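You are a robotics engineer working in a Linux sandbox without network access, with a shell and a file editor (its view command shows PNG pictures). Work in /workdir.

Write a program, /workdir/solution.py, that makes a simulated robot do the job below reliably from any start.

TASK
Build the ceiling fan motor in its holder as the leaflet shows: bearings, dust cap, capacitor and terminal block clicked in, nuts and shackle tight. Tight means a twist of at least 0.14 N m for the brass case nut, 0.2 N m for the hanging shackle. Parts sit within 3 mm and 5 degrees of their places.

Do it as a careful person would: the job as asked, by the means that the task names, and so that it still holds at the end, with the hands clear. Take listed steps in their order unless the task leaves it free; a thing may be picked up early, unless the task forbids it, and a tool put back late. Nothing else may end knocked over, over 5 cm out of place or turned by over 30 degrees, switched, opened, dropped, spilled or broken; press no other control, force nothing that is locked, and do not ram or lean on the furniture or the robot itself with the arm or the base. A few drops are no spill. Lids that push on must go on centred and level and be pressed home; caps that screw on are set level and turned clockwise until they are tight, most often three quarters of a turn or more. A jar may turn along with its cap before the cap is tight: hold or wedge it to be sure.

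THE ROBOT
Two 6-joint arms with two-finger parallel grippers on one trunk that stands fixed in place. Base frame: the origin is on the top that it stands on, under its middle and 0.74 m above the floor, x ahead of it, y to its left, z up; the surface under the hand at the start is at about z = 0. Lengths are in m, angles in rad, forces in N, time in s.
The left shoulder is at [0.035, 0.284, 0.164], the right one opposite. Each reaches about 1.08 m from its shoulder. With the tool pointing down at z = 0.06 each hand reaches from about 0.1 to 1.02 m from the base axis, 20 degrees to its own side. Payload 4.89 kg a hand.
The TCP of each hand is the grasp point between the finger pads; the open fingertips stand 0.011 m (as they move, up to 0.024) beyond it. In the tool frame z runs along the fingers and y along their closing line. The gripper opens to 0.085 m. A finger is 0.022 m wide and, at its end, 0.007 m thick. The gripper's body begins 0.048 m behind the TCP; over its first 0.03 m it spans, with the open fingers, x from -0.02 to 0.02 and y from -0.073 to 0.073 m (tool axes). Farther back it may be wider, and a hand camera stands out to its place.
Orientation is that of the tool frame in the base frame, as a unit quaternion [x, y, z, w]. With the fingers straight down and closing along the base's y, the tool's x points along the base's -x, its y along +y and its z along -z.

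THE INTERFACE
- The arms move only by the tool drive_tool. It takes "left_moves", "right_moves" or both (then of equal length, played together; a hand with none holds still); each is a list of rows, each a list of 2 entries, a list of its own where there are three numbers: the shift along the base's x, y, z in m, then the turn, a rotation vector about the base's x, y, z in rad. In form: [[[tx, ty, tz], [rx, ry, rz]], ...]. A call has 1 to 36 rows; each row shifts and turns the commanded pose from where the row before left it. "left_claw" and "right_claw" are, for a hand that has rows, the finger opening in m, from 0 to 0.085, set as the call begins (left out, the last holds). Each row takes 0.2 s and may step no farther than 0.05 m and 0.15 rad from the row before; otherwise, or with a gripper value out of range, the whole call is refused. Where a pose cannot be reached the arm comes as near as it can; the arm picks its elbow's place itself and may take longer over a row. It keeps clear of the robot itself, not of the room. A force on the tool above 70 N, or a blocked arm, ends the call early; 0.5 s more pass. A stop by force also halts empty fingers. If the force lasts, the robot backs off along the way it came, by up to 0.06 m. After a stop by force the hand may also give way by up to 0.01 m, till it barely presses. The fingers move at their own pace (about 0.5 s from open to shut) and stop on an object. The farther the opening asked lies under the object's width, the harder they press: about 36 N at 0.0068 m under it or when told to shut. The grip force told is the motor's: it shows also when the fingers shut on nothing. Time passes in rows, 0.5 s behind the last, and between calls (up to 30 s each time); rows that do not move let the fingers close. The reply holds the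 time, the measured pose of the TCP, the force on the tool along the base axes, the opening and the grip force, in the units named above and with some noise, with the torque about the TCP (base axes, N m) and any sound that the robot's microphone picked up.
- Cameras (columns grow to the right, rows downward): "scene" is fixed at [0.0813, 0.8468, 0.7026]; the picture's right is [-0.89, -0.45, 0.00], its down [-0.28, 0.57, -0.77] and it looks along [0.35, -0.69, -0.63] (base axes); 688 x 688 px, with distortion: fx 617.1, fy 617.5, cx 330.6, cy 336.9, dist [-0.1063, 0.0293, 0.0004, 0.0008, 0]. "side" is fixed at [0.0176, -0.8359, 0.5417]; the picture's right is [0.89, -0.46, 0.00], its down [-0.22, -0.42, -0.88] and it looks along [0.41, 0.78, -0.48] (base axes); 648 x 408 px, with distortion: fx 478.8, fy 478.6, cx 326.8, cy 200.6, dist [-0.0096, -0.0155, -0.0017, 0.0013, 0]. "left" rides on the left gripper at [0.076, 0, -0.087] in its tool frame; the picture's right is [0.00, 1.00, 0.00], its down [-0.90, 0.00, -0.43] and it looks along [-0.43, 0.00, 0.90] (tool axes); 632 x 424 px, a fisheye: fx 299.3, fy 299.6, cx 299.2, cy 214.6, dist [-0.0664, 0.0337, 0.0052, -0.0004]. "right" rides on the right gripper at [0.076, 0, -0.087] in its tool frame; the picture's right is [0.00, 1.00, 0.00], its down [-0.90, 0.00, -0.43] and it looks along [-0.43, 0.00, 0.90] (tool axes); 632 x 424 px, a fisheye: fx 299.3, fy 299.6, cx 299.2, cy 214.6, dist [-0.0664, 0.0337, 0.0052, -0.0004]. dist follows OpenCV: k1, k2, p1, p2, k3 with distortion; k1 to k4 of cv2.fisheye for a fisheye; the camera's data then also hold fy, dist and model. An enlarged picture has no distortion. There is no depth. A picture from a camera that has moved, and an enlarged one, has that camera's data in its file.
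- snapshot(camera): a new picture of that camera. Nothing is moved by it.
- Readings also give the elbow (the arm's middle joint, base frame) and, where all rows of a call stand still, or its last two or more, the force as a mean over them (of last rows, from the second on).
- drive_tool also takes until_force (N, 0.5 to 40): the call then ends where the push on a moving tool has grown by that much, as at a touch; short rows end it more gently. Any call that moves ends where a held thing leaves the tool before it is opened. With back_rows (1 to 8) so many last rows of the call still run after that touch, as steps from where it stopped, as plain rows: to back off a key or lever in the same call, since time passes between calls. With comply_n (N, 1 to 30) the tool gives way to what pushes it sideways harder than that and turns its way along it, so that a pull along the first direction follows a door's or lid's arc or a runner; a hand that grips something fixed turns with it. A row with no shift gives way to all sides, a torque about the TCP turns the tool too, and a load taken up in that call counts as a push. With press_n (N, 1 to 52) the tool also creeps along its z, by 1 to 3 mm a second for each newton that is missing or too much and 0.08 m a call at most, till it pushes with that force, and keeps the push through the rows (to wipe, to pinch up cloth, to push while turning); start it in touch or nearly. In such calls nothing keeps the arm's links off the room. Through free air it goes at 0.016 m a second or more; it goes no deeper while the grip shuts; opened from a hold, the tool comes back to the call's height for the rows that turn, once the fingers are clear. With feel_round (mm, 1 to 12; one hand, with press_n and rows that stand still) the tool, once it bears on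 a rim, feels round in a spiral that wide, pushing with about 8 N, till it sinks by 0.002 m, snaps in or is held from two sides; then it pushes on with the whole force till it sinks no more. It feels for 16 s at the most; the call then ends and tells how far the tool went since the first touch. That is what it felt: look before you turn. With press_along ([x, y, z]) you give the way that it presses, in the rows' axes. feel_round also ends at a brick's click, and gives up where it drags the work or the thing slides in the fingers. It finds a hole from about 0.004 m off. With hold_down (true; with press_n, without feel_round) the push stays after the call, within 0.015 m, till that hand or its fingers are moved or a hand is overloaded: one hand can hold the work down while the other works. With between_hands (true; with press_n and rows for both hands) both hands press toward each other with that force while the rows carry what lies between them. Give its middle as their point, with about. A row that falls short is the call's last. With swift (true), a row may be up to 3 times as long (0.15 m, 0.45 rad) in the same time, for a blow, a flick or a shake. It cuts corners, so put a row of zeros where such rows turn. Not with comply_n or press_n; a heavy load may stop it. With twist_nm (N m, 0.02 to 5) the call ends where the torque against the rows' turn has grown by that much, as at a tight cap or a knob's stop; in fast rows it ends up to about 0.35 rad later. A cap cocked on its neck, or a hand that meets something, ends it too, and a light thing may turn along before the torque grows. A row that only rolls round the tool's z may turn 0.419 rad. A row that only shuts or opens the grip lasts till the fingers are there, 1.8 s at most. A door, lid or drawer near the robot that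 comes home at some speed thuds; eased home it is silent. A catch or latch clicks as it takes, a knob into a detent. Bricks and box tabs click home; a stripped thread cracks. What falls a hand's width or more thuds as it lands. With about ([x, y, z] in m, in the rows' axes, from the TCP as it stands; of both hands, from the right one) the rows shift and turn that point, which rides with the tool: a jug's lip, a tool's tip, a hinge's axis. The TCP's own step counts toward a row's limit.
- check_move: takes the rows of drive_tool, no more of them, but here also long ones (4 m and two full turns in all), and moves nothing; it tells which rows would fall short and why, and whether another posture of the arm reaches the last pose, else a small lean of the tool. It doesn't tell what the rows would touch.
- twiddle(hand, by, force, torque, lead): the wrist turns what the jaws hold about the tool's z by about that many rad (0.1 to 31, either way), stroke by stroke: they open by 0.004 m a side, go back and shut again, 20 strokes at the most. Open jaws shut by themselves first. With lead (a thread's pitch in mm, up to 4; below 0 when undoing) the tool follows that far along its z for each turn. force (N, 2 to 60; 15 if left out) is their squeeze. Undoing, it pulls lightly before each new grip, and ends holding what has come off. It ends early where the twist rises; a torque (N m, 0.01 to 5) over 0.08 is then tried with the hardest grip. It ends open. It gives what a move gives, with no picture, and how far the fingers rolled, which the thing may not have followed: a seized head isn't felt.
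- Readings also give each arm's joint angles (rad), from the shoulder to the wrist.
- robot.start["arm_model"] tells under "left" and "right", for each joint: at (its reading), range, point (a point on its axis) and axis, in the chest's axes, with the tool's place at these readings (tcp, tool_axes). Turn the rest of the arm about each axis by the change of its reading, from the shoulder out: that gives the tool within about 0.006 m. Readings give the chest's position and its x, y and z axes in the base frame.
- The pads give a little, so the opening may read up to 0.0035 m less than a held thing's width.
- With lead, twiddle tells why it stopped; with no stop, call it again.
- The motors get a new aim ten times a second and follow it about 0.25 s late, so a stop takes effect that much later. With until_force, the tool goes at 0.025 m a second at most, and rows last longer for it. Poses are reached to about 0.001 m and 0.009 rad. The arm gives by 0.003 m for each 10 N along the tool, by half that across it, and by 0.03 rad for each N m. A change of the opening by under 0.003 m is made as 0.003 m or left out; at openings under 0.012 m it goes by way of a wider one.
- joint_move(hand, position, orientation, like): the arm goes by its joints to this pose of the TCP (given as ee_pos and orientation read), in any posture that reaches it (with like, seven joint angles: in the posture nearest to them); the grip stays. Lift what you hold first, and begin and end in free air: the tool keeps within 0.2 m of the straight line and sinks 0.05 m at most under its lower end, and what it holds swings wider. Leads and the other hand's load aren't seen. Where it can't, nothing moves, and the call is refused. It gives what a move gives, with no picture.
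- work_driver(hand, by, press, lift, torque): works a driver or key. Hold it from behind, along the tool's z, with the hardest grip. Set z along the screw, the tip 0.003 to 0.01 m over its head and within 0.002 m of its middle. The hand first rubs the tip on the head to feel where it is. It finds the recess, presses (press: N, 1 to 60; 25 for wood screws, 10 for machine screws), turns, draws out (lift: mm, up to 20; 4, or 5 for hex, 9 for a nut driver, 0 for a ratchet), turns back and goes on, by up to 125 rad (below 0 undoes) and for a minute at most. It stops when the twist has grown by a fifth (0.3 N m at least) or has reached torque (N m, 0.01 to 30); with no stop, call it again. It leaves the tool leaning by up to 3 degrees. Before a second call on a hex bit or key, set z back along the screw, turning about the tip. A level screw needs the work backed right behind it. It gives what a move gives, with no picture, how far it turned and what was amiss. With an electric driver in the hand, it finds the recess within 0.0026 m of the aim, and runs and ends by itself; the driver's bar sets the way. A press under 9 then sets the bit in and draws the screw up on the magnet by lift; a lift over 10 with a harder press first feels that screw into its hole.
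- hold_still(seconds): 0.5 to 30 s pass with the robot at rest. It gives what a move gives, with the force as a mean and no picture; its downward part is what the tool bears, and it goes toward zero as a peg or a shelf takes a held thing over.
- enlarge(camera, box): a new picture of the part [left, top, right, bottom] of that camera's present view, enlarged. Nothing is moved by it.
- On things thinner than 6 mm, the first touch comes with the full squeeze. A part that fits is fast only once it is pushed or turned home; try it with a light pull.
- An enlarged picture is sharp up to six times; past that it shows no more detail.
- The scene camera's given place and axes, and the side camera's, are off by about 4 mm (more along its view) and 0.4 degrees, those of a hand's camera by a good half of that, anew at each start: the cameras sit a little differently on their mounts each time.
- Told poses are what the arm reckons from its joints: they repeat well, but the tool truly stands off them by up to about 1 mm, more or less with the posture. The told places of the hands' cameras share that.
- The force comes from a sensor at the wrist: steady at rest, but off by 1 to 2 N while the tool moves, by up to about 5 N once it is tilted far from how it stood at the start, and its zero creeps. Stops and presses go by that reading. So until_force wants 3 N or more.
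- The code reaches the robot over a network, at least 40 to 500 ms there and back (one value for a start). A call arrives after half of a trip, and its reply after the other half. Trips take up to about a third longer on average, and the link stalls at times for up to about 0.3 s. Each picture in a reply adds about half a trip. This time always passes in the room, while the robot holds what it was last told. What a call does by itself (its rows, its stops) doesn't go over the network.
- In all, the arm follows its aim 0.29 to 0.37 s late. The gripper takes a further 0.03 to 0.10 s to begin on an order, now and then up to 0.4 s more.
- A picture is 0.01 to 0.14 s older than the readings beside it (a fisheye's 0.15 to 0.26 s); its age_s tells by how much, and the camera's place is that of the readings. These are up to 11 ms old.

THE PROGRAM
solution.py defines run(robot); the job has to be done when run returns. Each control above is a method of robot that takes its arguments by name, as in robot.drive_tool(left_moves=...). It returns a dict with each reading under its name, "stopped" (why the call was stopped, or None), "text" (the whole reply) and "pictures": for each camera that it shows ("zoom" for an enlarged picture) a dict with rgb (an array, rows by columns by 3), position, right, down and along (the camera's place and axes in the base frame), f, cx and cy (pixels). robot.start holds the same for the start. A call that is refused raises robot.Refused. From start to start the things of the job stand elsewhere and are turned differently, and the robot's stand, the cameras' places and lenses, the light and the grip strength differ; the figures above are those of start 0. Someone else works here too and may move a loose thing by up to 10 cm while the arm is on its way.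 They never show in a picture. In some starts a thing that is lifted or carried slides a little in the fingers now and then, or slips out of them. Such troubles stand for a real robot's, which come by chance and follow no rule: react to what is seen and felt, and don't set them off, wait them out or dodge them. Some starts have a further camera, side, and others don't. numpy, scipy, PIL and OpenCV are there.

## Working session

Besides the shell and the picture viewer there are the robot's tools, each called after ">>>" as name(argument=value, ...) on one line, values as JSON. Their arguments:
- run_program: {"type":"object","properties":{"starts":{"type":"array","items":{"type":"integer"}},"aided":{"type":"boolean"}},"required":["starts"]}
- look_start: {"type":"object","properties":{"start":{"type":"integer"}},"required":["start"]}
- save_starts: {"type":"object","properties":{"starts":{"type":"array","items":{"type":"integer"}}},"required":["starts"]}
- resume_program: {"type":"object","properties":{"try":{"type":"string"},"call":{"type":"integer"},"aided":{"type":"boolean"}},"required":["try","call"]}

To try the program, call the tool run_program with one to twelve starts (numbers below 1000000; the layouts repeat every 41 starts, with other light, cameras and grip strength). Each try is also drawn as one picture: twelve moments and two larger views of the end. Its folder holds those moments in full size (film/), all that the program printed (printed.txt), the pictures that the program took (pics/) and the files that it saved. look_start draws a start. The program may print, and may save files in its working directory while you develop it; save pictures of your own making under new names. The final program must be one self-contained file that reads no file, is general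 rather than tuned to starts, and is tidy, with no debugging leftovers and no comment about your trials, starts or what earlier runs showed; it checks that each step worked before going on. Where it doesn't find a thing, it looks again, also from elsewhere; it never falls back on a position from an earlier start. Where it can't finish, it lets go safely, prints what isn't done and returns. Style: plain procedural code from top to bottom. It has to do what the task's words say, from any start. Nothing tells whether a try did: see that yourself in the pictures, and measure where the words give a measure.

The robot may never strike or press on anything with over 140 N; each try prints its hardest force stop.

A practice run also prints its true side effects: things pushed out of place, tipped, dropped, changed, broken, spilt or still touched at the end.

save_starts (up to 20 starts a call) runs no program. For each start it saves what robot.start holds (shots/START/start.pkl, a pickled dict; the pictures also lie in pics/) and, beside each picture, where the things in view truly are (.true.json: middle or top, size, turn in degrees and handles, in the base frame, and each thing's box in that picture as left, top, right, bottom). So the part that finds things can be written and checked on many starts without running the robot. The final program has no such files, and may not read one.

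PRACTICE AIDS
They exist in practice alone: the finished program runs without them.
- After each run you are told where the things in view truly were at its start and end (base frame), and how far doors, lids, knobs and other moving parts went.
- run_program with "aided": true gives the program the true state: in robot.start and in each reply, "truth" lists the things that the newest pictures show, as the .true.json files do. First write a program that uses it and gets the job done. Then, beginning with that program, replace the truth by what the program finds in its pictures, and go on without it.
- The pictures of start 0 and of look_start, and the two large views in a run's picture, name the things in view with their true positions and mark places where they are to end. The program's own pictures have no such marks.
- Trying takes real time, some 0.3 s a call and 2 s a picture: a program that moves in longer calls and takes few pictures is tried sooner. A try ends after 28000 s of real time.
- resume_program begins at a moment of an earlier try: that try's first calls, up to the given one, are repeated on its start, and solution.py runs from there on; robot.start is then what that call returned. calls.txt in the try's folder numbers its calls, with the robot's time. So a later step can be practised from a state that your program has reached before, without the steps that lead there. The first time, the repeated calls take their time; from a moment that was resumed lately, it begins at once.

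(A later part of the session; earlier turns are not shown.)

View /workdir/dev/leaflet.png

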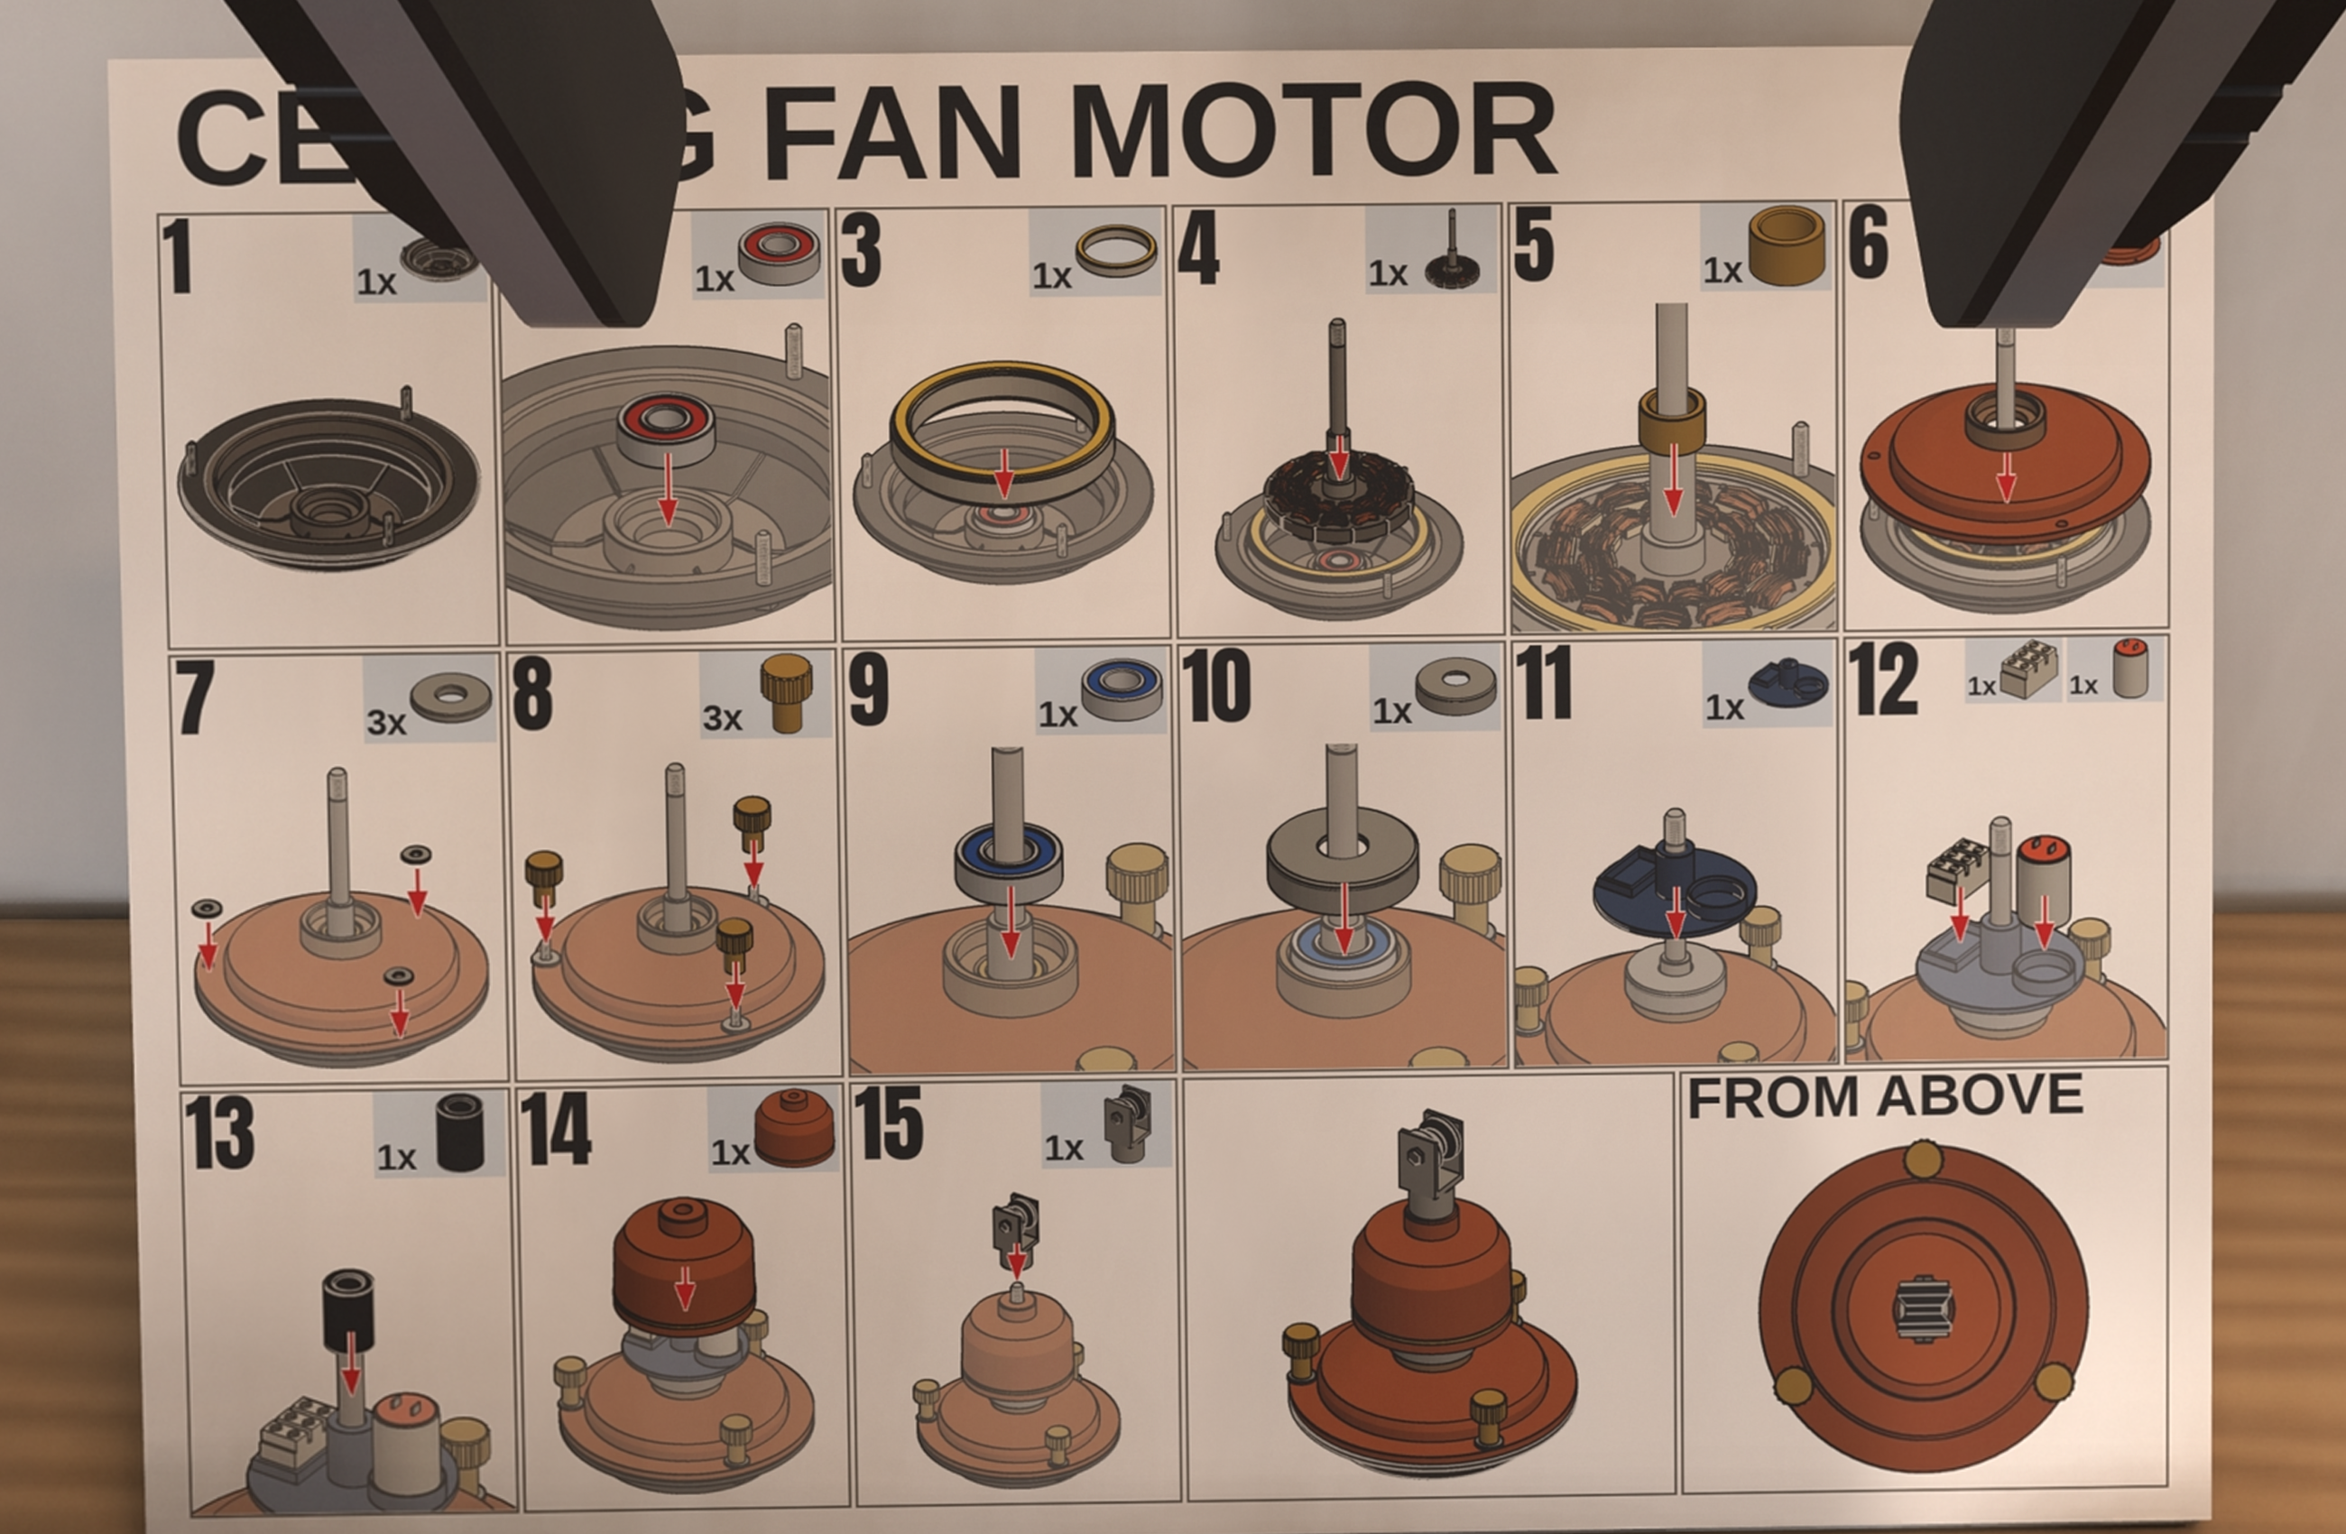

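```bash
cd /workdir && cat src/30_sight.py src/35_find.py
```

```text
# ---------------------------------------------------------------- pictures and matching shapes to them

def project(pic, points):
    v = (points - pic['eye']) @ pic['axes'].T
    return v[..., :2] / v[..., 2:] * pic['f'] + pic['centre']


def ray_at(pic, uv):
    return unit(np.r_[(np.asarray(uv) - pic['centre']) / pic['f'], 1] @ pic['axes'])


def on_level(pic, uv, z):
    ray = ray_at(pic, uv)
    return pic['eye'] + ray * (z - pic['eye'][2]) / ray[2]


def in_view(pic, points, border=4):
    uv = project(pic, points)
    ahead = (points - pic['eye']) @ pic['axes'][2] > 0.02
    return ahead & (uv.min(-1) > border) & (uv.max(-1) < len(pic['rgb']) - 1 - border)


def hidden(eye, points, faces):
    """Which points lie behind one of the faces, seen from the eye."""
    corners = (faces - eye).astype(np.float32)
    normals = np.cross(corners[:, 2] - corners[:, 0], corners[:, 3] - corners[:, 1])
    front = (normals * corners[:, 0]).sum(1) < 0
    corners, normals = corners[front], normals[front]
    rays = ((points - eye) * (1 - 0.0006 / norm(points - eye))[:, None]).astype(np.float32)
    hit = rays @ normals.T < (normals * corners[:, 0]).sum(1)
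    for i in range(4):
        hit &= rays @ np.cross(corners[:, i], corners[:, i - 1] - corners[:, i]).T >= 0
    return hit.any(1)


def seen(form, T, pic, points):
    """Which of a shape's points (in its own frame) the picture shows."""
    world = moved(T, points)
    good = in_view(pic, world)
    good[good] = ~hidden(moved(inverse(T), pic['eye']), points[good], form['faces'])
    for screen in pic['screens']:
        good[good] = ~hidden(pic['eye'], world[good], screen)
    return good


def thinned(rows, most):
    return rows if len(rows) <= most else rows[(np.arange(most) * 0.618034 % 1 * len(rows)).astype(int)]


def outline(form, T, pic, most=900):
    """The shape's edges in the picture: their points, pixels, normals in the picture and lengths."""
    e = form['edges']
    to_eye = moved(inverse(T), pic['eye']) - e[:, :3]
    one, two = (e[:, 6:9] * to_eye).sum(1) > 0, (e[:, 9:12] * to_eye).sum(1) > 0
    e = thinned(e[(one != two) | (one & (e[:, 12] > 0))], most)
    e = e[seen(form, T, pic, e[:, :3])]
    points = moved(T, e[:, :3])
    uv = project(pic, points)
    along = project(pic, points + e[:, 3:6] @ T[:3, :3].T * MM) - uv
    return points, uv, unit(along)[:, ::-1] * [1, -1], norm(along) * e[:, 13]


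def painted(form, T, pic, most=300):
    """The shape's painted skin in the picture: pixels, paints and areas."""
    s = form['skin']
    facing = (s[:, 3:6] * unit(moved(inverse(T), pic['eye']) - s[:, :3])).sum(1)
    s = thinned(np.c_[s, facing][(facing > 0.1) & (s[:, 7] > 0)], most)
    s = s[seen(form, T, pic, s[:, :3])]
    return project(pic, moved(T, s[:, :3])), s[:, 7].astype(int), s[:, 6] * s[:, 8]


def tones(rgb):
    r, g, b = np.moveaxis(rgb.astype(np.float32) + 4, -1, 0)
    return np.stack([np.log(r + g + b), np.log(r / g), np.log(g / b)], -1)


def paint_map(tone, paint):
    """How well each pixel's tone matches a paint, from 0 to 1."""
    out = np.ones(tone.shape[:-1], np.float32)
    for i, ((low, high), soft) in enumerate(zip(PAINTS[paint], (0.3, 0.08, 0.1))):
        out *= np.clip(np.minimum(tone[..., i] - low, high - tone[..., i]) / soft + 0.5, 0, 1)
    return out


def layer(pic, shrink, name):
    """A map made from the picture at 1/shrink of its size: a paint's share, or the edges' doubled direction."""
    if (shrink, name) not in pic['layers']:
        small = cv2.resize(pic['rgb'].astype(np.float32), None, fx=1 / shrink, fy=1 / shrink, interpolation=cv2.INTER_AREA)
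        if name == 'edges':
            soft = cv2.GaussianBlur(np.sqrt(small + 4), (0, 0), 0.7)
            gx, gy = cv2.Sobel(soft, -1, 1, 0) / 8, cv2.Sobel(soft, -1, 0, 1) / 8
            xx, xy, yy = (gx * gx).sum(2), (gx * gy).sum(2), (gy * gy).sum(2)
            out = np.dstack([xx - yy, 2 * xy]) / (xx + yy + 0.06 + 0.12 * np.sqrt(xx + yy))[..., None]
        else:
            out = paint_map(tones(cv2.GaussianBlur(small, (0, 0), 0.7)) - W['bench'][pic['hand']], name)[..., None]
        pic['layers'][shrink, name] = np.pad(out, ((64, 64), (64, 64), (0, 0)))
    return pic['layers'][shrink, name]


def slide_sum(image, uv, weights, shrink, reach):
    """The weighted sum of a layer at the pixels, for every shift of them up to reach."""
    u, v = np.round((uv + 0.5) / shrink - 0.5).astype(int).T + 64 - reach
    windows = np.lib.stride_tricks.sliding_window_view(image, (2 * reach + 1,) * 2, (0, 1))
    return np.tensordot(weights.astype(np.float32), windows[v, u], 2)


def match_map(form, T, pic, shrink, reach):
    """How well the shape matches the picture, by edges and by paint, for every shift of it up to reach."""
    _, uv, n, length = outline(form, T, pic, 500)
    if len(uv) < 20:
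        return np.zeros((2 * reach + 1,) * 2)
    doubled = np.c_[n[:, 0] ** 2 - n[:, 1] ** 2, 2 * n[:, 0] * n[:, 1]] * (length / length.sum())[:, None]
    score = slide_sum(layer(pic, shrink, 'edges'), uv, doubled, shrink, reach)
    uv, paint, area = painted(form, T, pic)
    if len(uv) < 5:
        return score
    for i in set(paint):
        weights = area[paint == i, None] / area.sum()
        score += 0.7 * slide_sum(layer(pic, shrink, list(PAINTS)[i]), uv[paint == i], weights, shrink, reach)
    return score / 1.7


def shrink_for(pic, T, cell):
    return max(1, int(round(cell * pic['f'] / norm(T[:3, 3] - pic['eye']))))


def spill(form, T, pic, shrink):
    """How much of the shape's main paint the picture shows just outside its outline."""
    points, uv, n, length = outline(form, T, pic, 150)
    side = np.c_[n, np.zeros(len(n))] @ pic['axes'] * 2.2 * MM
    beside = np.vstack([points + side, points - side])
    behind = moved(inverse(T), beside + unit(beside - pic['eye']) * 2 * form['size'])
    free = in_view(pic, beside) & ~hidden(moved(inverse(T), pic['eye']), behind, form['faces'])
    if free.sum() < 5 or form['paint'] in ('any', 'wood'):
        return 0.
    weights = np.tile(length, 2)[free, None]
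    return slide_sum(layer(pic, shrink, form['paint']), project(pic, beside[free]), weights / weights.sum(), shrink, 0)[0, 0]


def match(form, T, pics, cell=0.4 * MM):
    scores = [match_map(form, T, pic, shrink_for(pic, T, cell), 0)[0, 0]
              - 0.4 * spill(form, T, pic, shrink_for(pic, T, cell)) for pic in pics]
    return float(np.mean(scores))


def search(form, poses, pics, reach, cell=0.6 * MM, rises=(0,)):
    """Each pose slid sideways, and by one of the rises, to where it matches best: (score, pose), the best first."""
    middle = np.mean([moved(T, form['middle']) for T in poses], 0)
    across = np.arange(-int(reach / cell), int(reach / cell) + 1) * cell
    shifts = np.stack(np.meshgrid(across, across, rises), -1).reshape(-1, 3)
    maps = []
    for pic in pics:
        shrink = shrink_for(pic, frame(middle), cell)
        uv = np.clip(np.round((project(pic, middle + shifts) - project(pic, middle)) / shrink), -62, 62).astype(int)
        maps.append((pic, shrink, np.abs(uv).max(), uv + np.abs(uv).max()))
    found = []
    for T in poses:
        score = np.mean([match_map(form, T, pic, shrink, cells)[uv[:, 1], uv[:, 0]] for pic, shrink, cells, uv in maps], 0)
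        found.append((float(score.max()), shifted(T, shifts[score.argmax()])))
    return sorted(found, key=lambda item: -item[0])


def edge_offsets(form, T, pic, reach):
    """For the shape's edge points: which way and how far (m) the picture's nearest edge lies, and a weight."""
    points, uv, n, length = outline(form, T, pic)
    if len(points) < 20:
        return np.zeros((0, 3)), np.zeros((0, 3)), np.zeros(0), np.zeros(0)
    scale = pic['f'] / np.median((points - pic['eye']) @ pic['axes'][2])
    sigma = max(reach * scale, 1.)
    step = max(0.5, sigma / 5)
    blur = round(max(0.7, step), 1)
    if blur not in pic['layers']:
        pic['layers'][blur] = cv2.GaussianBlur(np.sqrt(pic['rgb'].astype(np.float32) + 4), (0, 0), blur)
    d = np.arange(-14, 15) * step
    profile = 0
    for side in (-2, 0, 2):
        at = (uv[:, None] + d[:, None] * n[:, None] + side * n[:, None, ::-1] * [1, -1]).astype(np.float32)
        profile = profile + cv2.remap(pic['layers'][blur], at, None, cv2.INTER_LINEAR, borderMode=cv2.BORDER_REPLICATE)
    slope = norm(profile[:, 2:] - profile[:, :-2]) / (6 * step) * max(blur, 1)
    before, here, after, d = slope[:, :-2], slope[:, 1:-1], slope[:, 2:], d[2:-2]
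    merit = (here >= before) * (here > after) * here ** 2 / (here ** 2 + 0.06) * np.exp(-0.5 * (d / sigma) ** 2)
    i, j = np.arange(len(points)), merit.argmax(1)
    offset = d[j] + step * 0.5 * (after - before)[i, j] / np.maximum((2 * here - before - after)[i, j], 1e-6)
    v = (points - pic['eye']) @ pic['axes'].T
    way = np.c_[n, -(n * v[:, :2]).sum(1) / v[:, 2]] @ pic['axes']
    return points, way, np.clip(offset, d[0], d[-1]) * v[:, 2] / pic['f'], merit[i, j] * length / length.sum()


def robust_step(J, offset, weight, reach, prior, drift):
    """The least squares step that moves edges by their offsets, held back by a prior, with outliers faded out."""
    step = np.zeros(J.shape[1])
    for _ in range(4):
        w = weight / (1 + ((offset - J @ step) / (0.5 * reach)) ** 2) * 40 / (0.15 * MM) ** 2
        step = np.linalg.solve(J.T @ (J * w[:, None]) + prior, J.T @ (w * offset) - prior @ drift)
    return step


def fit(form, T, pics, slack, axes=np.eye(3), reaches=(1.2, 0.8, 0.5, 0.35, 0.25)):
    """The pose near T that puts the shape's edges on those of the pictures.

    slack: how far it may be from T, in mm along and degrees about the three axes."""
    both = np.kron(np.eye(2), axes)
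    prior = both @ np.diag((np.array(slack) * np.repeat([MM, np.pi / 180], 3)) ** -2.) @ both.T
    drift = np.zeros(6)
    for reach in reaches:
        middle = moved(T, form['middle'])
        points, way, offset, weight = map(np.concatenate, zip(*[edge_offsets(form, T, p, reach * MM) for p in pics]))
        step = robust_step(np.c_[way, np.cross(points - middle, way)], offset, weight, reach * MM, prior, drift)
        T = shifted(turned(T, step[3:], middle), step[:3])
        drift += step
    return T


# ---------------------------------------------------------------- finding the things on the bench

UPRIGHT, ON_SIDE, ON_FLANK, ON_HEAD = (0, 0, 0), (0, np.pi / 2, 0), (np.pi / 2, 0, 0), (np.pi, 0, 0)

# Of each kind: the paint that gives it away, that paint's spread and height in mm, and the ways it can lie.
# A way comes with the turn in degrees after which it looks the same, and a handicap if it shows little detail.
KINDS = {'case': ('iron', 45, 35, [(UPRIGHT, 0, 0)]),
         'cover': ('copper', 45, 15, [(UPRIGHT, 120, 0)]),
         'canopy': ('copper', 20, 45, [(UPRIGHT, 0, 0)]),
         'stator': ('coil', 25, 33, [(UPRIGHT, 0, 0)]),
         'rotor ring': ('yellow', 50, 20, [(UPRIGHT, 0, 0)]),
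         'carrier plate': ('navy', 20, 5, [(UPRIGHT, 360, 0)]),
         'tray': (None, 40, 20, [(UPRIGHT, 360, 0)]),
         'stand': (None, 45, 18, [(UPRIGHT, 0, 0.4)]),
         'blue bearing': ('blue', 12, 11, [(UPRIGHT, 0, 0)]),
         'red bearing': ('red', 11, 10, [(UPRIGHT, 0, 0)]),
         'dust cap': ('steel', 15, 12, [(UPRIGHT, 0, 0), (ON_HEAD, 0, 0.1)]),
         'washer': ('steel', 5, 12, [(UPRIGHT, 0, 0)]),
         'capacitor': ('white', 10, 18, [(ON_SIDE, 360, 0), (UPRIGHT, 0, 0), (ON_HEAD, 0, 0.15)]),
         'shackle': ('grey', 12, 18, [(ON_SIDE, 360, 0), (UPRIGHT, 180, 0), (ON_FLANK, 360, 0.05)]),
         'terminal block': ('white', 8, 14, [(UPRIGHT, 180, 0), (ON_SIDE, 360, 0.2), (ON_FLANK, 360, 0.25),
                                             (ON_HEAD, 180, 0.25)]),
         'sleeve': ('black', 7, 15, [(UPRIGHT, 0, 0), (ON_SIDE, 180, 0)]),
         'nut': ('brass', 7, 14, [(ON_SIDE, 360, 0), (UPRIGHT, 0, 0.08), (ON_HEAD, 0, 0.05)]),
         'spacer': ('brass', 7, 12, [(UPRIGHT, 0, 0), (ON_SIDE, 180, 0)])}

FLAT_TOPPED = ('tray', 'holder', 'stand', 'dust cap', 'red bearing', 'blue bearing')

# The work place as it stands round the holder: the bench from its edge to the tape, the leaflet and the wall.
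BENCH_SIDES = (-0.53, 0.44)
LEAFLET_FOOT, LEAFLET_TOP, LEAFLET_HALF = 0.165, (0.329, 0.265), 0.215
WALL = 0.36


def form_of(thing):
    return W['shapes'][thing['kind']]


def middle_of(thing):
    return moved(thing['T'], form_of(thing)['middle'])


def cloud_of(thing):
    return moved(thing['T'], form_of(thing)['cloud'])


def resting(kind, R, spot):
    """The pose in which a part with these axes has its middle over the spot and its lowest point at its height."""
    form = W['shapes'][kind]
    middle = R @ form['middle']
    return frame(np.asarray(spot) - [middle[0], middle[1], (form['cloud'] @ R[2]).min() * (R[2, 2] < 0.99)], R)


def rest_axes(way, period, step=15):
    return [rot([0, 0, np.radians(yaw)]) @ rot(way) for yaw in range(0, period or 1, step)]


def supports(spot, things):
    """The heights at which something at about this spot could rest: on the bench or on one of the things."""
    tops = np.vstack([cloud_of(thing) for thing in things if thing['kind'] in FLAT_TOPPED] + [np.ones((1, 3))])
    tops = tops[norm(tops[:, :2] - spot[:2]) < 0.02]
    heights = set()
    for offset in ((0, 0), (0.009, 0), (-0.009, 0), (0, 0.009), (0, -0.009)):
        heights.add(round(tops[norm(tops[:, :2] - spot[:2] - offset) < 0.004, 2].max(initial=0.), 3))
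    return sorted(heights)


def furniture():
    """Corner points of the robot's feet and trunk and, once the holder is known, of the leaflet."""
    ring = np.array([level(a) for a in np.arange(12) * np.pi / 6])
    solids = [np.vstack([ring * r + (x, y, 0), ring * r + (x, y, 0.2)])
              for x, y, r in ((0.06, -0.42, 0.078), (0.06, 0.42, 0.078), (0.01, 0, 0.06))]
    if 'case' in W:
        solids.append(W['case']['T'][:3, 3] + [(x, y, z) for x, z in ((LEAFLET_FOOT, 0), LEAFLET_TOP, (WALL, 0))
                                               for y in (-LEAFLET_HALF, LEAFLET_HALF)])
    return solids


def cover_up(mask, pic, points, shrink):
    """Clears from the mask what the points' hull hides."""
    ahead = (points - pic['eye']) @ pic['axes'][2] > 0.02
    if ahead.sum() > 2:
        cv2.fillConvexPoly(mask, cv2.convexHull((project(pic, points[ahead]) / shrink).astype(np.int32)), 0)


def open_view(pic, things, small):
    """At a quarter of the picture's size: where it shows something other than furniture, the hand or a large thing."""
    mask = np.ones((len(pic['rgb']) // 4,) * 2, np.uint8)
    if small:
        wide = int(0.035 * pic['f'] / pic['eye'][2] / 4) * 2 + 1
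        foreign = (layer(pic, 4, 'wood')[64:-64, 64:-64, 0] < 0.5).astype(np.uint8)
        mask -= cv2.morphologyEx(foreign, cv2.MORPH_OPEN, cv2.getStructuringElement(cv2.MORPH_ELLIPSE, (wide, wide)))
    for solid in furniture() + [faces.reshape(-1, 3) for faces in pic['screens']]:
        cover_up(mask, pic, solid, 4)
    for thing in things:
        if form_of(thing)['size'] > 0.04 and thing['kind'] not in ('tray', 'holder'):
            solid = np.ones_like(mask)
            for face in (project(pic, moved(thing['T'], form_of(thing)['faces'])) / 4).astype(np.int32):
                cv2.fillConvexPoly(solid, face, 0)
            mask *= cv2.erode(solid, np.ones((3, 3)))
    return mask


def within_reach(kind, spot):
    if kind == 'case':
        return 0.2 < spot[0] < 0.55 and abs(spot[1]) < 0.25
    x, y, _ = spot - W['case']['T'][:3, 3]
    return spot[0] > 0.03 and x < (LEAFLET_FOOT if abs(y) < LEAFLET_HALF - 0.01 else WALL) and BENCH_SIDES[0] < y < BENCH_SIDES[1] + 0.015


def likely_spots(kind, pics, masks):
    """Places where the kind's paint gathers, the most likely first."""
    paint, spread, height, _ = KINDS[kind]
    peaks = []
    for pic, mask in zip(pics, masks):
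        sigma = spread * MM * pic['f'] / pic['eye'][2] / 4
        share = layer(pic, 4, paint)[64:-64, 64:-64, 0] * mask
        cue = cv2.GaussianBlur(share, (0, 0), sigma, borderType=cv2.BORDER_CONSTANT)
        if spread < 10:
            cue -= 1.5 * cv2.GaussianBlur(share, (0, 0), 3 * sigma)
        for v, u in np.argwhere((cue == maximum_filter(cue, int(2 * sigma) + 3)) & (cue > 0.03)):
            peaks.append((cue[v, u], on_level(pic, np.array([u, v]) * 4 + 1.5, height * MM)))
    spots = []
    for _, spot in sorted(peaks, key=lambda peak: -peak[0]):
        if within_reach(kind, spot) and all(norm(spot - other) > max(0.012, spread * MM) for other in spots):
            spots.append(spot)
    return spots


def best_view(pics, masks, spot, radius):
    """The picture that shows the spot and its surroundings most fully and directly."""
    points = spot + radius * np.array([(0, 0, 0), (1, 0, 0), (-1, 0, 0), (0, 1, 0), (0, -1, 0)])
    costs = []
    for pic, mask in zip(pics, masks):
        u, v = (project(pic, points[in_view(pic, points)]) / 4).astype(int).T
        costs.append(norm((pic['eye'] - spot)[:2]) - 0.03 * mask[v, u].sum() - 0.2 * len(u))
    return pics[int(np.argmin(costs))]


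def overlap(a, b):
    """The share of the smaller thing's outline, seen from above, that it shares with the other at the same height."""
    small, large = sorted((a, b), key=lambda thing: form_of(thing)['size'])
    points, cloud = cloud_of(small), cloud_of(large)
    if norm(middle_of(a) - middle_of(b)) > form_of(a)['size'] + form_of(b)['size'] + 0.01:
        return 0.
    if a['kind'] == b['kind'] and norm((middle_of(a) - middle_of(b))[:2]) < 0.015:
        return 1.
    hull = cv2.convexHull((cloud[:, :2] / MM).astype(np.float32))
    inside = np.array([cv2.pointPolygonTest(hull, tuple(p / MM), True) > -2 for p in thinned(points[:, :2], 60)])
    return inside.mean() * (points[:, 2].min() < min(cloud[:, 2].max(), form_of(large)['height']) - 0.004)


def spots_to_try(kind, pics, masks, things):
    if kind == 'stand':
        return [spot for x in np.arange(0.15, 0.7, 0.13) for y in np.arange(-0.55, 0.5, 0.13)
                for spot in [np.array([x, y, 0.018])] if within_reach(kind, spot)]
    if kind == 'tray':
        return [middle_of(thing) for thing in things if thing['kind'] == 'washer'][:2]
    spots = likely_spots(kind, pics, masks)
    if kind == 'washer':
        spots[:0] = [moved(thing['T'], np.array([4, y, 22]) * MM) for thing in things if thing['kind'] == 'tray'
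                     for y in (-WASHER_PITCH, 0, WASHER_PITCH)]
    spots.sort(key=lambda spot: spot[1] > (W['case']['T'][1, 3] + BENCH_SIDES[1] if 'case' in W else 1) - 0.012 or any(
        norm((spot - middle_of(thing))[:2]) < 0.6 * form_of(thing)['size'] < 0.02 for thing in things))
    return spots[:14 if W['shapes'][kind]['size'] < 0.04 else 4]


def guesses(kind, pics, things):
    """Poses that things of this kind may have in pictures taken from above, each with its score."""
    form, (_, spread, height, ways) = W['shapes'][kind], KINDS[kind]
    small = form['size'] < 0.04
    masks = [open_view(pic, things, small) for pic in pics]
    found = []
    for spot in spots_to_try(kind, pics, masks, things):
        pic = best_view(pics, masks, spot, 0.8 * form['size'])
        if not in_view(pic, spot):
            continue
        tries = []
        for z in supports(spot, things)[-(kind == 'washer'):] if small else [0.]:
            under = on_level(pic, project(pic, spot), z + height * MM) * [1, 1, 0] + z * UP
            for way, period, handicap in ways:
                poses = [resting(kind, R, under) for R in rest_axes(way, period, 15 if small else 6)]
                best = search(form, poses, [pic], (3 + 1.5 * spread) * MM, max(0.9, spread / 25) * MM)
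                tries += [(score - handicap, T, handicap) for score, T in best[:2 if small else 4]]
        for _, T, handicap in sorted(tries, key=lambda item: -item[0])[:5]:
            T = fit(form, T, [pic], (2, 2, 0.3, 0.5, 0.5, 6), reaches=(1.2, 0.8, 0.6) if small else (4, 3, 2, 1.2, 0.8))
            found.append(dict(kind=kind, T=T, score=match(form, T, [pic], 0.6 * MM) - handicap))
    return found


def find(wanted, pics, things):
    """The best matches for the wanted kinds that have room beside each other and the given things."""
    wanted, chosen = list(wanted), []
    for thing in sorted((guess for kind in set(wanted) for guess in guesses(kind, pics, things)), key=lambda t: -t['score']):
        others = [other for other in chosen + things if 'tray' not in (thing['kind'], other['kind'])
                  and other['kind'] != 'holder']
        if thing['kind'] in wanted and thing['score'] > 0.25 and all(overlap(thing, other) < 0.5 for other in others):
            wanted.remove(thing['kind'])
            chosen.append(thing)
    return chosen
```

```bash
cd /workdir && cat src/40_move.py
```

```text
# ---------------------------------------------------------------- keeping clear of things

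NEUTRAL = np.array([0.25, -0.05, 1.62, 1.57, 1.571, 0.25])
PARKS = [np.array([q1, -0.2, 1.7, 1.5, 1.571, 0.]) for q1 in (-0.5, -1.5, 0.)]
TRUNK = np.array([(0, 0, z, 0.052) for z in np.arange(0, 0.2, 0.03)] + [(-0.02, 0, z, 0.04) for z in np.arange(0.2, 0.7, 0.05)])
CORNERS = np.array([(i, j, k) for i in (0, 1) for j in (0, 1) for k in (0, 1)])


def box_corners(boxes):
    return boxes[:, CORNERS, [0, 1, 2]]


def surroundings():
    """Points on the leaflet and over the neighbour's things."""
    slope = [(LEAFLET_FOOT + s * (LEAFLET_TOP[0] - LEAFLET_FOOT), s * LEAFLET_TOP[1]) for s in np.linspace(0, 1, 32)]
    points = [(x, y, z) for x, z in slope for y in np.linspace(-LEAFLET_HALF, LEAFLET_HALF, 44)]
    points += [(x, y, z) for x0, z in slope[::2] for x in np.arange(x0, WALL, 0.02) for y in (-LEAFLET_HALF, LEAFLET_HALF)]
    points += [(x, BENCH_SIDES[1] + y, z) for x in np.arange(-0.12, WALL, 0.015)
               for y, z in ((0.02, 0.015), (0.035, 0.03), (0.055, 0.04), (0.08, 0.05), (0.11, 0.06), (0.15, 0.06))]
    return np.array(points) + W['case']['T'][:3, 3]


def arm_balls(hand, q):
    T, balls = arm_at(hand, q)
    fist = [(0, 0, -0.13, 0.06), (0.075, 0, -0.1, 0.04), (0, 0.035, -0.06, 0.05), (0, -0.035, -0.06, 0.05), (0, 0, -0.01, 0.06)]
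    return np.vstack([balls, np.c_[moved(T, np.array(fist)[:, :3]), np.array(fist)[:, 3]]])


def scene(hand, without=(), park=None):
    """What the hand has to keep clear of, with the other arm where it is or at a parking place."""
    other = OTHER[hand]
    clouds = [cloud_of(thing) for thing in W['things'] if not any(thing is gone for gone in (*without, *W['held'].values()))]
    points = np.vstack(clouds + [W['surroundings']])
    return dict(points=np.ascontiguousarray(points.T, np.float32), tree=cKDTree(points, balanced_tree=False),
                balls=np.vstack([arm_balls(other, joints_of(other) if park is None else PARKS[park]), TRUNK]))


def hand_gap(T, boxes, points, most):
    """The room, up to most, between the hand and the points (3 rows). All but the pads need 2 mm more."""
    back = inverse(T).astype(np.float32)
    local = back[:3, :3] @ points + back[:3, 3:]
    x, y, z = local
    near = (abs(y) < boxes[:, 1, 1].max() + most) & (z < 0.025 + most) & (z > -0.16 - most)
    near &= (abs(x) < 0.021 + most) | ((z < most - 0.079) & (abs(x - 0.0215) < 0.08 + most))
    gaps = box_gaps(boxes, local[:, near].T).min(1, initial=most + 0.002)
    return min(gaps[:2].min(), gaps[2:].min() - 0.002)


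def arm_room(hand, T, boxes, around, q=None):
    """The room that the arm has to spare at this pose against itself, the other arm and the wall; None if it has none."""
    q = joints_for(hand, T) if q is None else q
    if q is None:
        return None
    balls = arm_at(hand, q)[1]
    others = around['balls']
    fist = (box_gaps(boxes, moved(inverse(T), others[:, :3])) - others[:, 3]).min()
    reach = max((balls[:, 0] + balls[:, 3]).max(), moved(T, box_corners(boxes))[..., 0].max())
    room = min(own_gap(T, balls, boxes) - 0.022, min(fist, ball_gap(balls[4:], others)) - 0.025, W['wall'] - reach - 0.01,
               (balls[20:, 2] - balls[20:, 3]).min() - 0.015,
               (around['tree'].query(balls[20:, :3], distance_upper_bound=0.1)[0] - balls[20:, 3]).min() - 0.01)
    return room if room >= 0 else None


def room_at(T, boxes, around, load=None, most=0.025):
    """The room, up to most, between the things and the hand with its load (points in the tool's frame)."""
    heights = moved(T, box_corners(boxes))[..., 2].min(1)
    room = min(hand_gap(T, boxes, around['points'], most), heights[2:].min() + 0.003, heights[:2].min() + 0.01)
    if load is not None:
        points = moved(T, load)
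        room = min(room, around['tree'].query(points, distance_upper_bound=most)[0].min(), points[:, 2].min())
    return room


# ---------------------------------------------------------------- moving

def call(name, **arguments):
    reply = getattr(W['robot'], name)(**arguments)
    if 'left_ee_pos' in reply:
        W['reading'] = reply
    return reply


def tool(hand):
    reading = W['reading']
    return frame(reading[hand + '_ee_pos'] + W['offset'][hand], Rotation.from_quat(reading[hand + '_orientation']).as_matrix())


def joints_of(hand):
    q = np.array(W['reading'][hand + '_joint angles'])
    return np.delete(q, 2)


def opening(hand):
    return W['reading'][hand + '_width']


def force_on(hand):
    return np.array(W['reading'][hand + '_ft_force'])


def apart(A, B):
    """The distance and the angle between two poses."""
    return norm(B[:3, 3] - A[:3, 3]), norm(rotvec(B[:3, :3] @ A[:3, :3].T))


def straight(A, B, step=0.03):
    turn = rotvec(B[:3, :3] @ A[:3, :3].T)
    count = int(max(norm(B[:3, 3] - A[:3, 3]) / step, norm(turn) / min(0.12, 12 * step))) + 1
    return [shifted(turned(A, s * turn), s * (B[:3, 3] - A[:3, 3])) for s in np.arange(1, count + 1) / count]


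def rows_for(poses):
    return [[(B[:3, 3] - A[:3, 3]).tolist(), rotvec(B[:3, :3] @ A[:3, :3].T).tolist()] for A, B in zip(poses, poses[1:])]


def drive(hand, poses, claw=None, wait=0, **options):
    """Drives the tool through the poses and then waits some rows. Tells why it stopped short, if it did."""
    rows = rows_for([W['aim'][hand]] + list(poses)) + [STILL] * wait
    if claw is not None:
        options[hand + '_claw'] = float(np.clip(claw, 0, 0.085))
    for first in range(0, len(rows), 36):
        stopped = call('drive_tool', **{hand + '_moves': rows[first:first + 36]}, **options)['stopped']
        if stopped:
            break
    if len(poses):
        W['aim'][hand] = poses[-1]
    off, askew = apart(W['aim'][hand], tool(hand))
    if stopped or 'press_n' in options or (off > 0.004 or askew > 0.04):
        W['aim'][hand] = tool(hand)
    return stopped


def glide(hand, T, step=0.02, **options):
    return drive(hand, straight(W['aim'][hand], T, step), **options)


def settle(hand, T, step=0.01):
    """Brings the tool in free air as near to the pose as it can be told."""
    for _ in range(3):
        off, askew = apart(tool(hand), T)
        if off < 0.0005 and askew < 0.004:
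            break
        W['aim'][hand] = tool(hand)
        glide(hand, T, step, wait=1)


def by_joints(hand, stops):
    """Poses through the stops with all joints turning evenly; None if out of reach."""
    poses = []
    for A, B in zip(stops, stops[1:]):
        a, b = joints_for(hand, A), joints_for(hand, B)
        if a is None or b is None:
            return None
        count = int(max(np.abs(b - a).max() / 0.1, *(np.array(apart(A, B)) / (0.03, 0.1)))) + 1
        corners = [A] + [arm_at(hand, a + (b - a) * s)[0] for s in np.arange(1, count) / count] + [B]
        poses += [T for C, D in zip(corners, corners[1:]) for T in straight(C, D, 0.042)]
    return poses


def load_of(hand):
    thing = W['held'].get(hand)
    return thing and moved(thing['grip'], thinned(form_of(thing)['cloud'], 200))


def route(hand, A, B, boxes, around, load=None):
    """A clear way from A to B, over the top of things where need be, or None."""
    def clear(poses, least):
        fine = [T for C, D in zip(poses, poses[1:]) for T in straight(C, D, 0.022)]
        return all(arm_room(hand, T, boxes, around) is not None and room_at(T, boxes, around, load) >= least
                   for T in fine[-2::-1])

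    def raised(T, z):
        return shifted(T, max(0., z - T[2, 3]) * UP)

    ends = [room_at(T, boxes, around, load) - 0.002 for T in (A, B)]
    roll = joints_of(hand)[5]
    middles = [arm_at(hand, np.r_[q1, NEUTRAL[1:5], turn])[0] for turn in (roll, 0) for q1 in (NEUTRAL[0], -0.3, 0.8)]
    for middle in [None] + middles:
        for height in (0, 0.1, 0.16, 0.22, 0.28, 0.34):
            stops = [raised(A, height)] + [middle] * (middle is not None) + [raised(B, height)]
            across = by_joints(hand, stops)
            if across is None:
                continue
            least = min(0.018, *ends) if apart(A, B)[0] < 0.12 and height == 0 else 0.018
            if clear(stops[:1] + across, least) and clear([A, stops[0]], min(0.01, ends[0])) and clear([B, stops[-1]], min(0.01, ends[1])):
                return straight(A, stops[0]) * int(height > A[2, 3]) + across + straight(stops[-1], B) * int(height > B[2, 3])
    return None


def travel(hand, T, claw=None, wait=1):
    """Takes the hand, with what it holds, through free air to the pose."""
    widths = [opening(hand)] + [claw] * (claw is not None)
    poses = route(hand, W['aim'][hand], T, hand_boxes(max(widths), min(widths)), scene(hand), load_of(hand))
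    if poses is None:
        raise Trouble(f'no clear way for the {hand} hand')
    W['parked'][hand] = None
    stopped = drive(hand, poses, claw, wait)
    if stopped or apart(tool(hand), T)[0] > 0.004:
        raise Trouble(f'the {hand} hand stopped on its way: {stopped}')


def make_way(hand, park):
    """Parks the other arm, so that this one can work."""
    other = OTHER[hand]
    if W['parked'][other] != park:
        if W['parked'][hand] is None and not W['held'].get(hand):
            travel(hand, arm_at(hand, PARKS[0])[0], wait=0)
            W['parked'][hand] = 0
        travel(other, arm_at(other, PARKS[park])[0], wait=0)
        W['parked'][other] = park


# ---------------------------------------------------------------- the hands' cameras

def camera_frame(picture):
    return frame(picture['position'], Rotation.from_matrix(np.c_[picture['right'], picture['down'], picture['along']]).as_matrix())


def place_camera(pic):
    """Sets where the picture was taken from, with the camera's mount as it is known now."""
    T = shifted(pic['told'] @ W['mount'][pic['hand']], W['offset'][pic['hand']])
    pic.update(eye=T[:3, 3], axes=T[:3, :3].T)


def hand_faces(hand):
    boxes = hand_boxes(opening(hand))[:9]
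    faces = [brick(*(box.T.ravel() / MM), 'any')[0] for box in boxes]
    quads = [np.stack([g, np.roll(g, -1, 1), np.roll(g, (-1, -1), (0, 1)), np.roll(g, -1, 0)], 2)[:3] for g in faces]
    return moved(tool(hand), np.reshape(quads, (-1, 4, 3)))


def photo(hand, point, size):
    """An enlarged picture of what lies within size of the point."""
    lens = W['lens'][hand]
    v = moved(inverse(tool(hand) @ W['camera'][hand] @ W['mount'][hand]), np.asarray(point))
    angle = np.arctan2(norm(v[:2]), v[2])
    uv = unit(v[:2]) * lens['f'] * angle * np.polyval([*lens['dist'][::-1], 1], angle ** 2) + (lens['cx'], lens['cy'])
    half = int(np.clip(lens['f'] * np.arctan2(size, norm(v)), 50, 170))
    u, v = np.clip(uv.round(), half, np.array(lens['rgb'].shape[1::-1]) - half).astype(int).tolist()
    picture = call('enlarge', camera=hand, box=[u - half, v - half, u + half, v + half])['pictures']['zoom']
    pic = dict(rgb=np.ascontiguousarray(picture['rgb']), told=camera_frame(picture), f=float(picture['f']), hand=hand,
               centre=np.array([picture['cx'], picture['cy']], float), screens=[hand_faces(hand)], layers={})
    place_camera(pic)
    return pic


def view_pose(R, point, distance, slant):
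    """The pose with axes R from which the camera sees the point at that angle from the fingers' direction."""
    return frame(point - R @ (CAMERA_AT + distance * np.array([-np.sin(slant), 0, np.cos(slant)])), R)


def measure_mount(hand, pics):
    """Finds how the camera sits on its mount, from pictures of the case."""
    form, case = W['shapes']['case'], W['case']['T']
    prior = np.diag(np.array([8 * MM, 8 * MM, 0.2 * MM, 0.001, 0.001, 0.02] + [3 * MM] * 3 + [0.006] * 3) ** -2.)
    drift = np.zeros(12)
    for reach in (None, None, 1.5, 1., 0.7, 0.5, 0.35, 0.25, 0.25):
        rows, middle = [], moved(case, form['middle'])
        for pic in pics:
            if reach is None:
                shift = search(form, [case], [pic], 0.015)[0][1][:3, 3] - case[:3, 3]
                way = unit(np.cross(middle - pic['eye'], pic['axes'][:2]))
                points, offset, weight = np.array([middle] * 2), way @ shift, np.full(2, 0.02)
            else:
                points, way, offset, weight = edge_offsets(form, case, pic, reach * MM)
            rows.append(np.c_[way, np.cross(points - middle, way), -way @ pic['axes'].T,
                              -np.cross(points - pic['eye'], way) @ pic['axes'].T, offset, weight])
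        rows = np.vstack(rows)
        step = robust_step(rows[:, :12], rows[:, 12], rows[:, 13], (reach or 8) * MM, prior, drift)
        drift += step
        case = shifted(turned(case, step[3:6], middle), step[:3])
        W['mount'][hand] = W['mount'][hand] @ frame(step[6:9], rot(step[9:]))
        for pic in pics:
            place_camera(pic)
    return case
```

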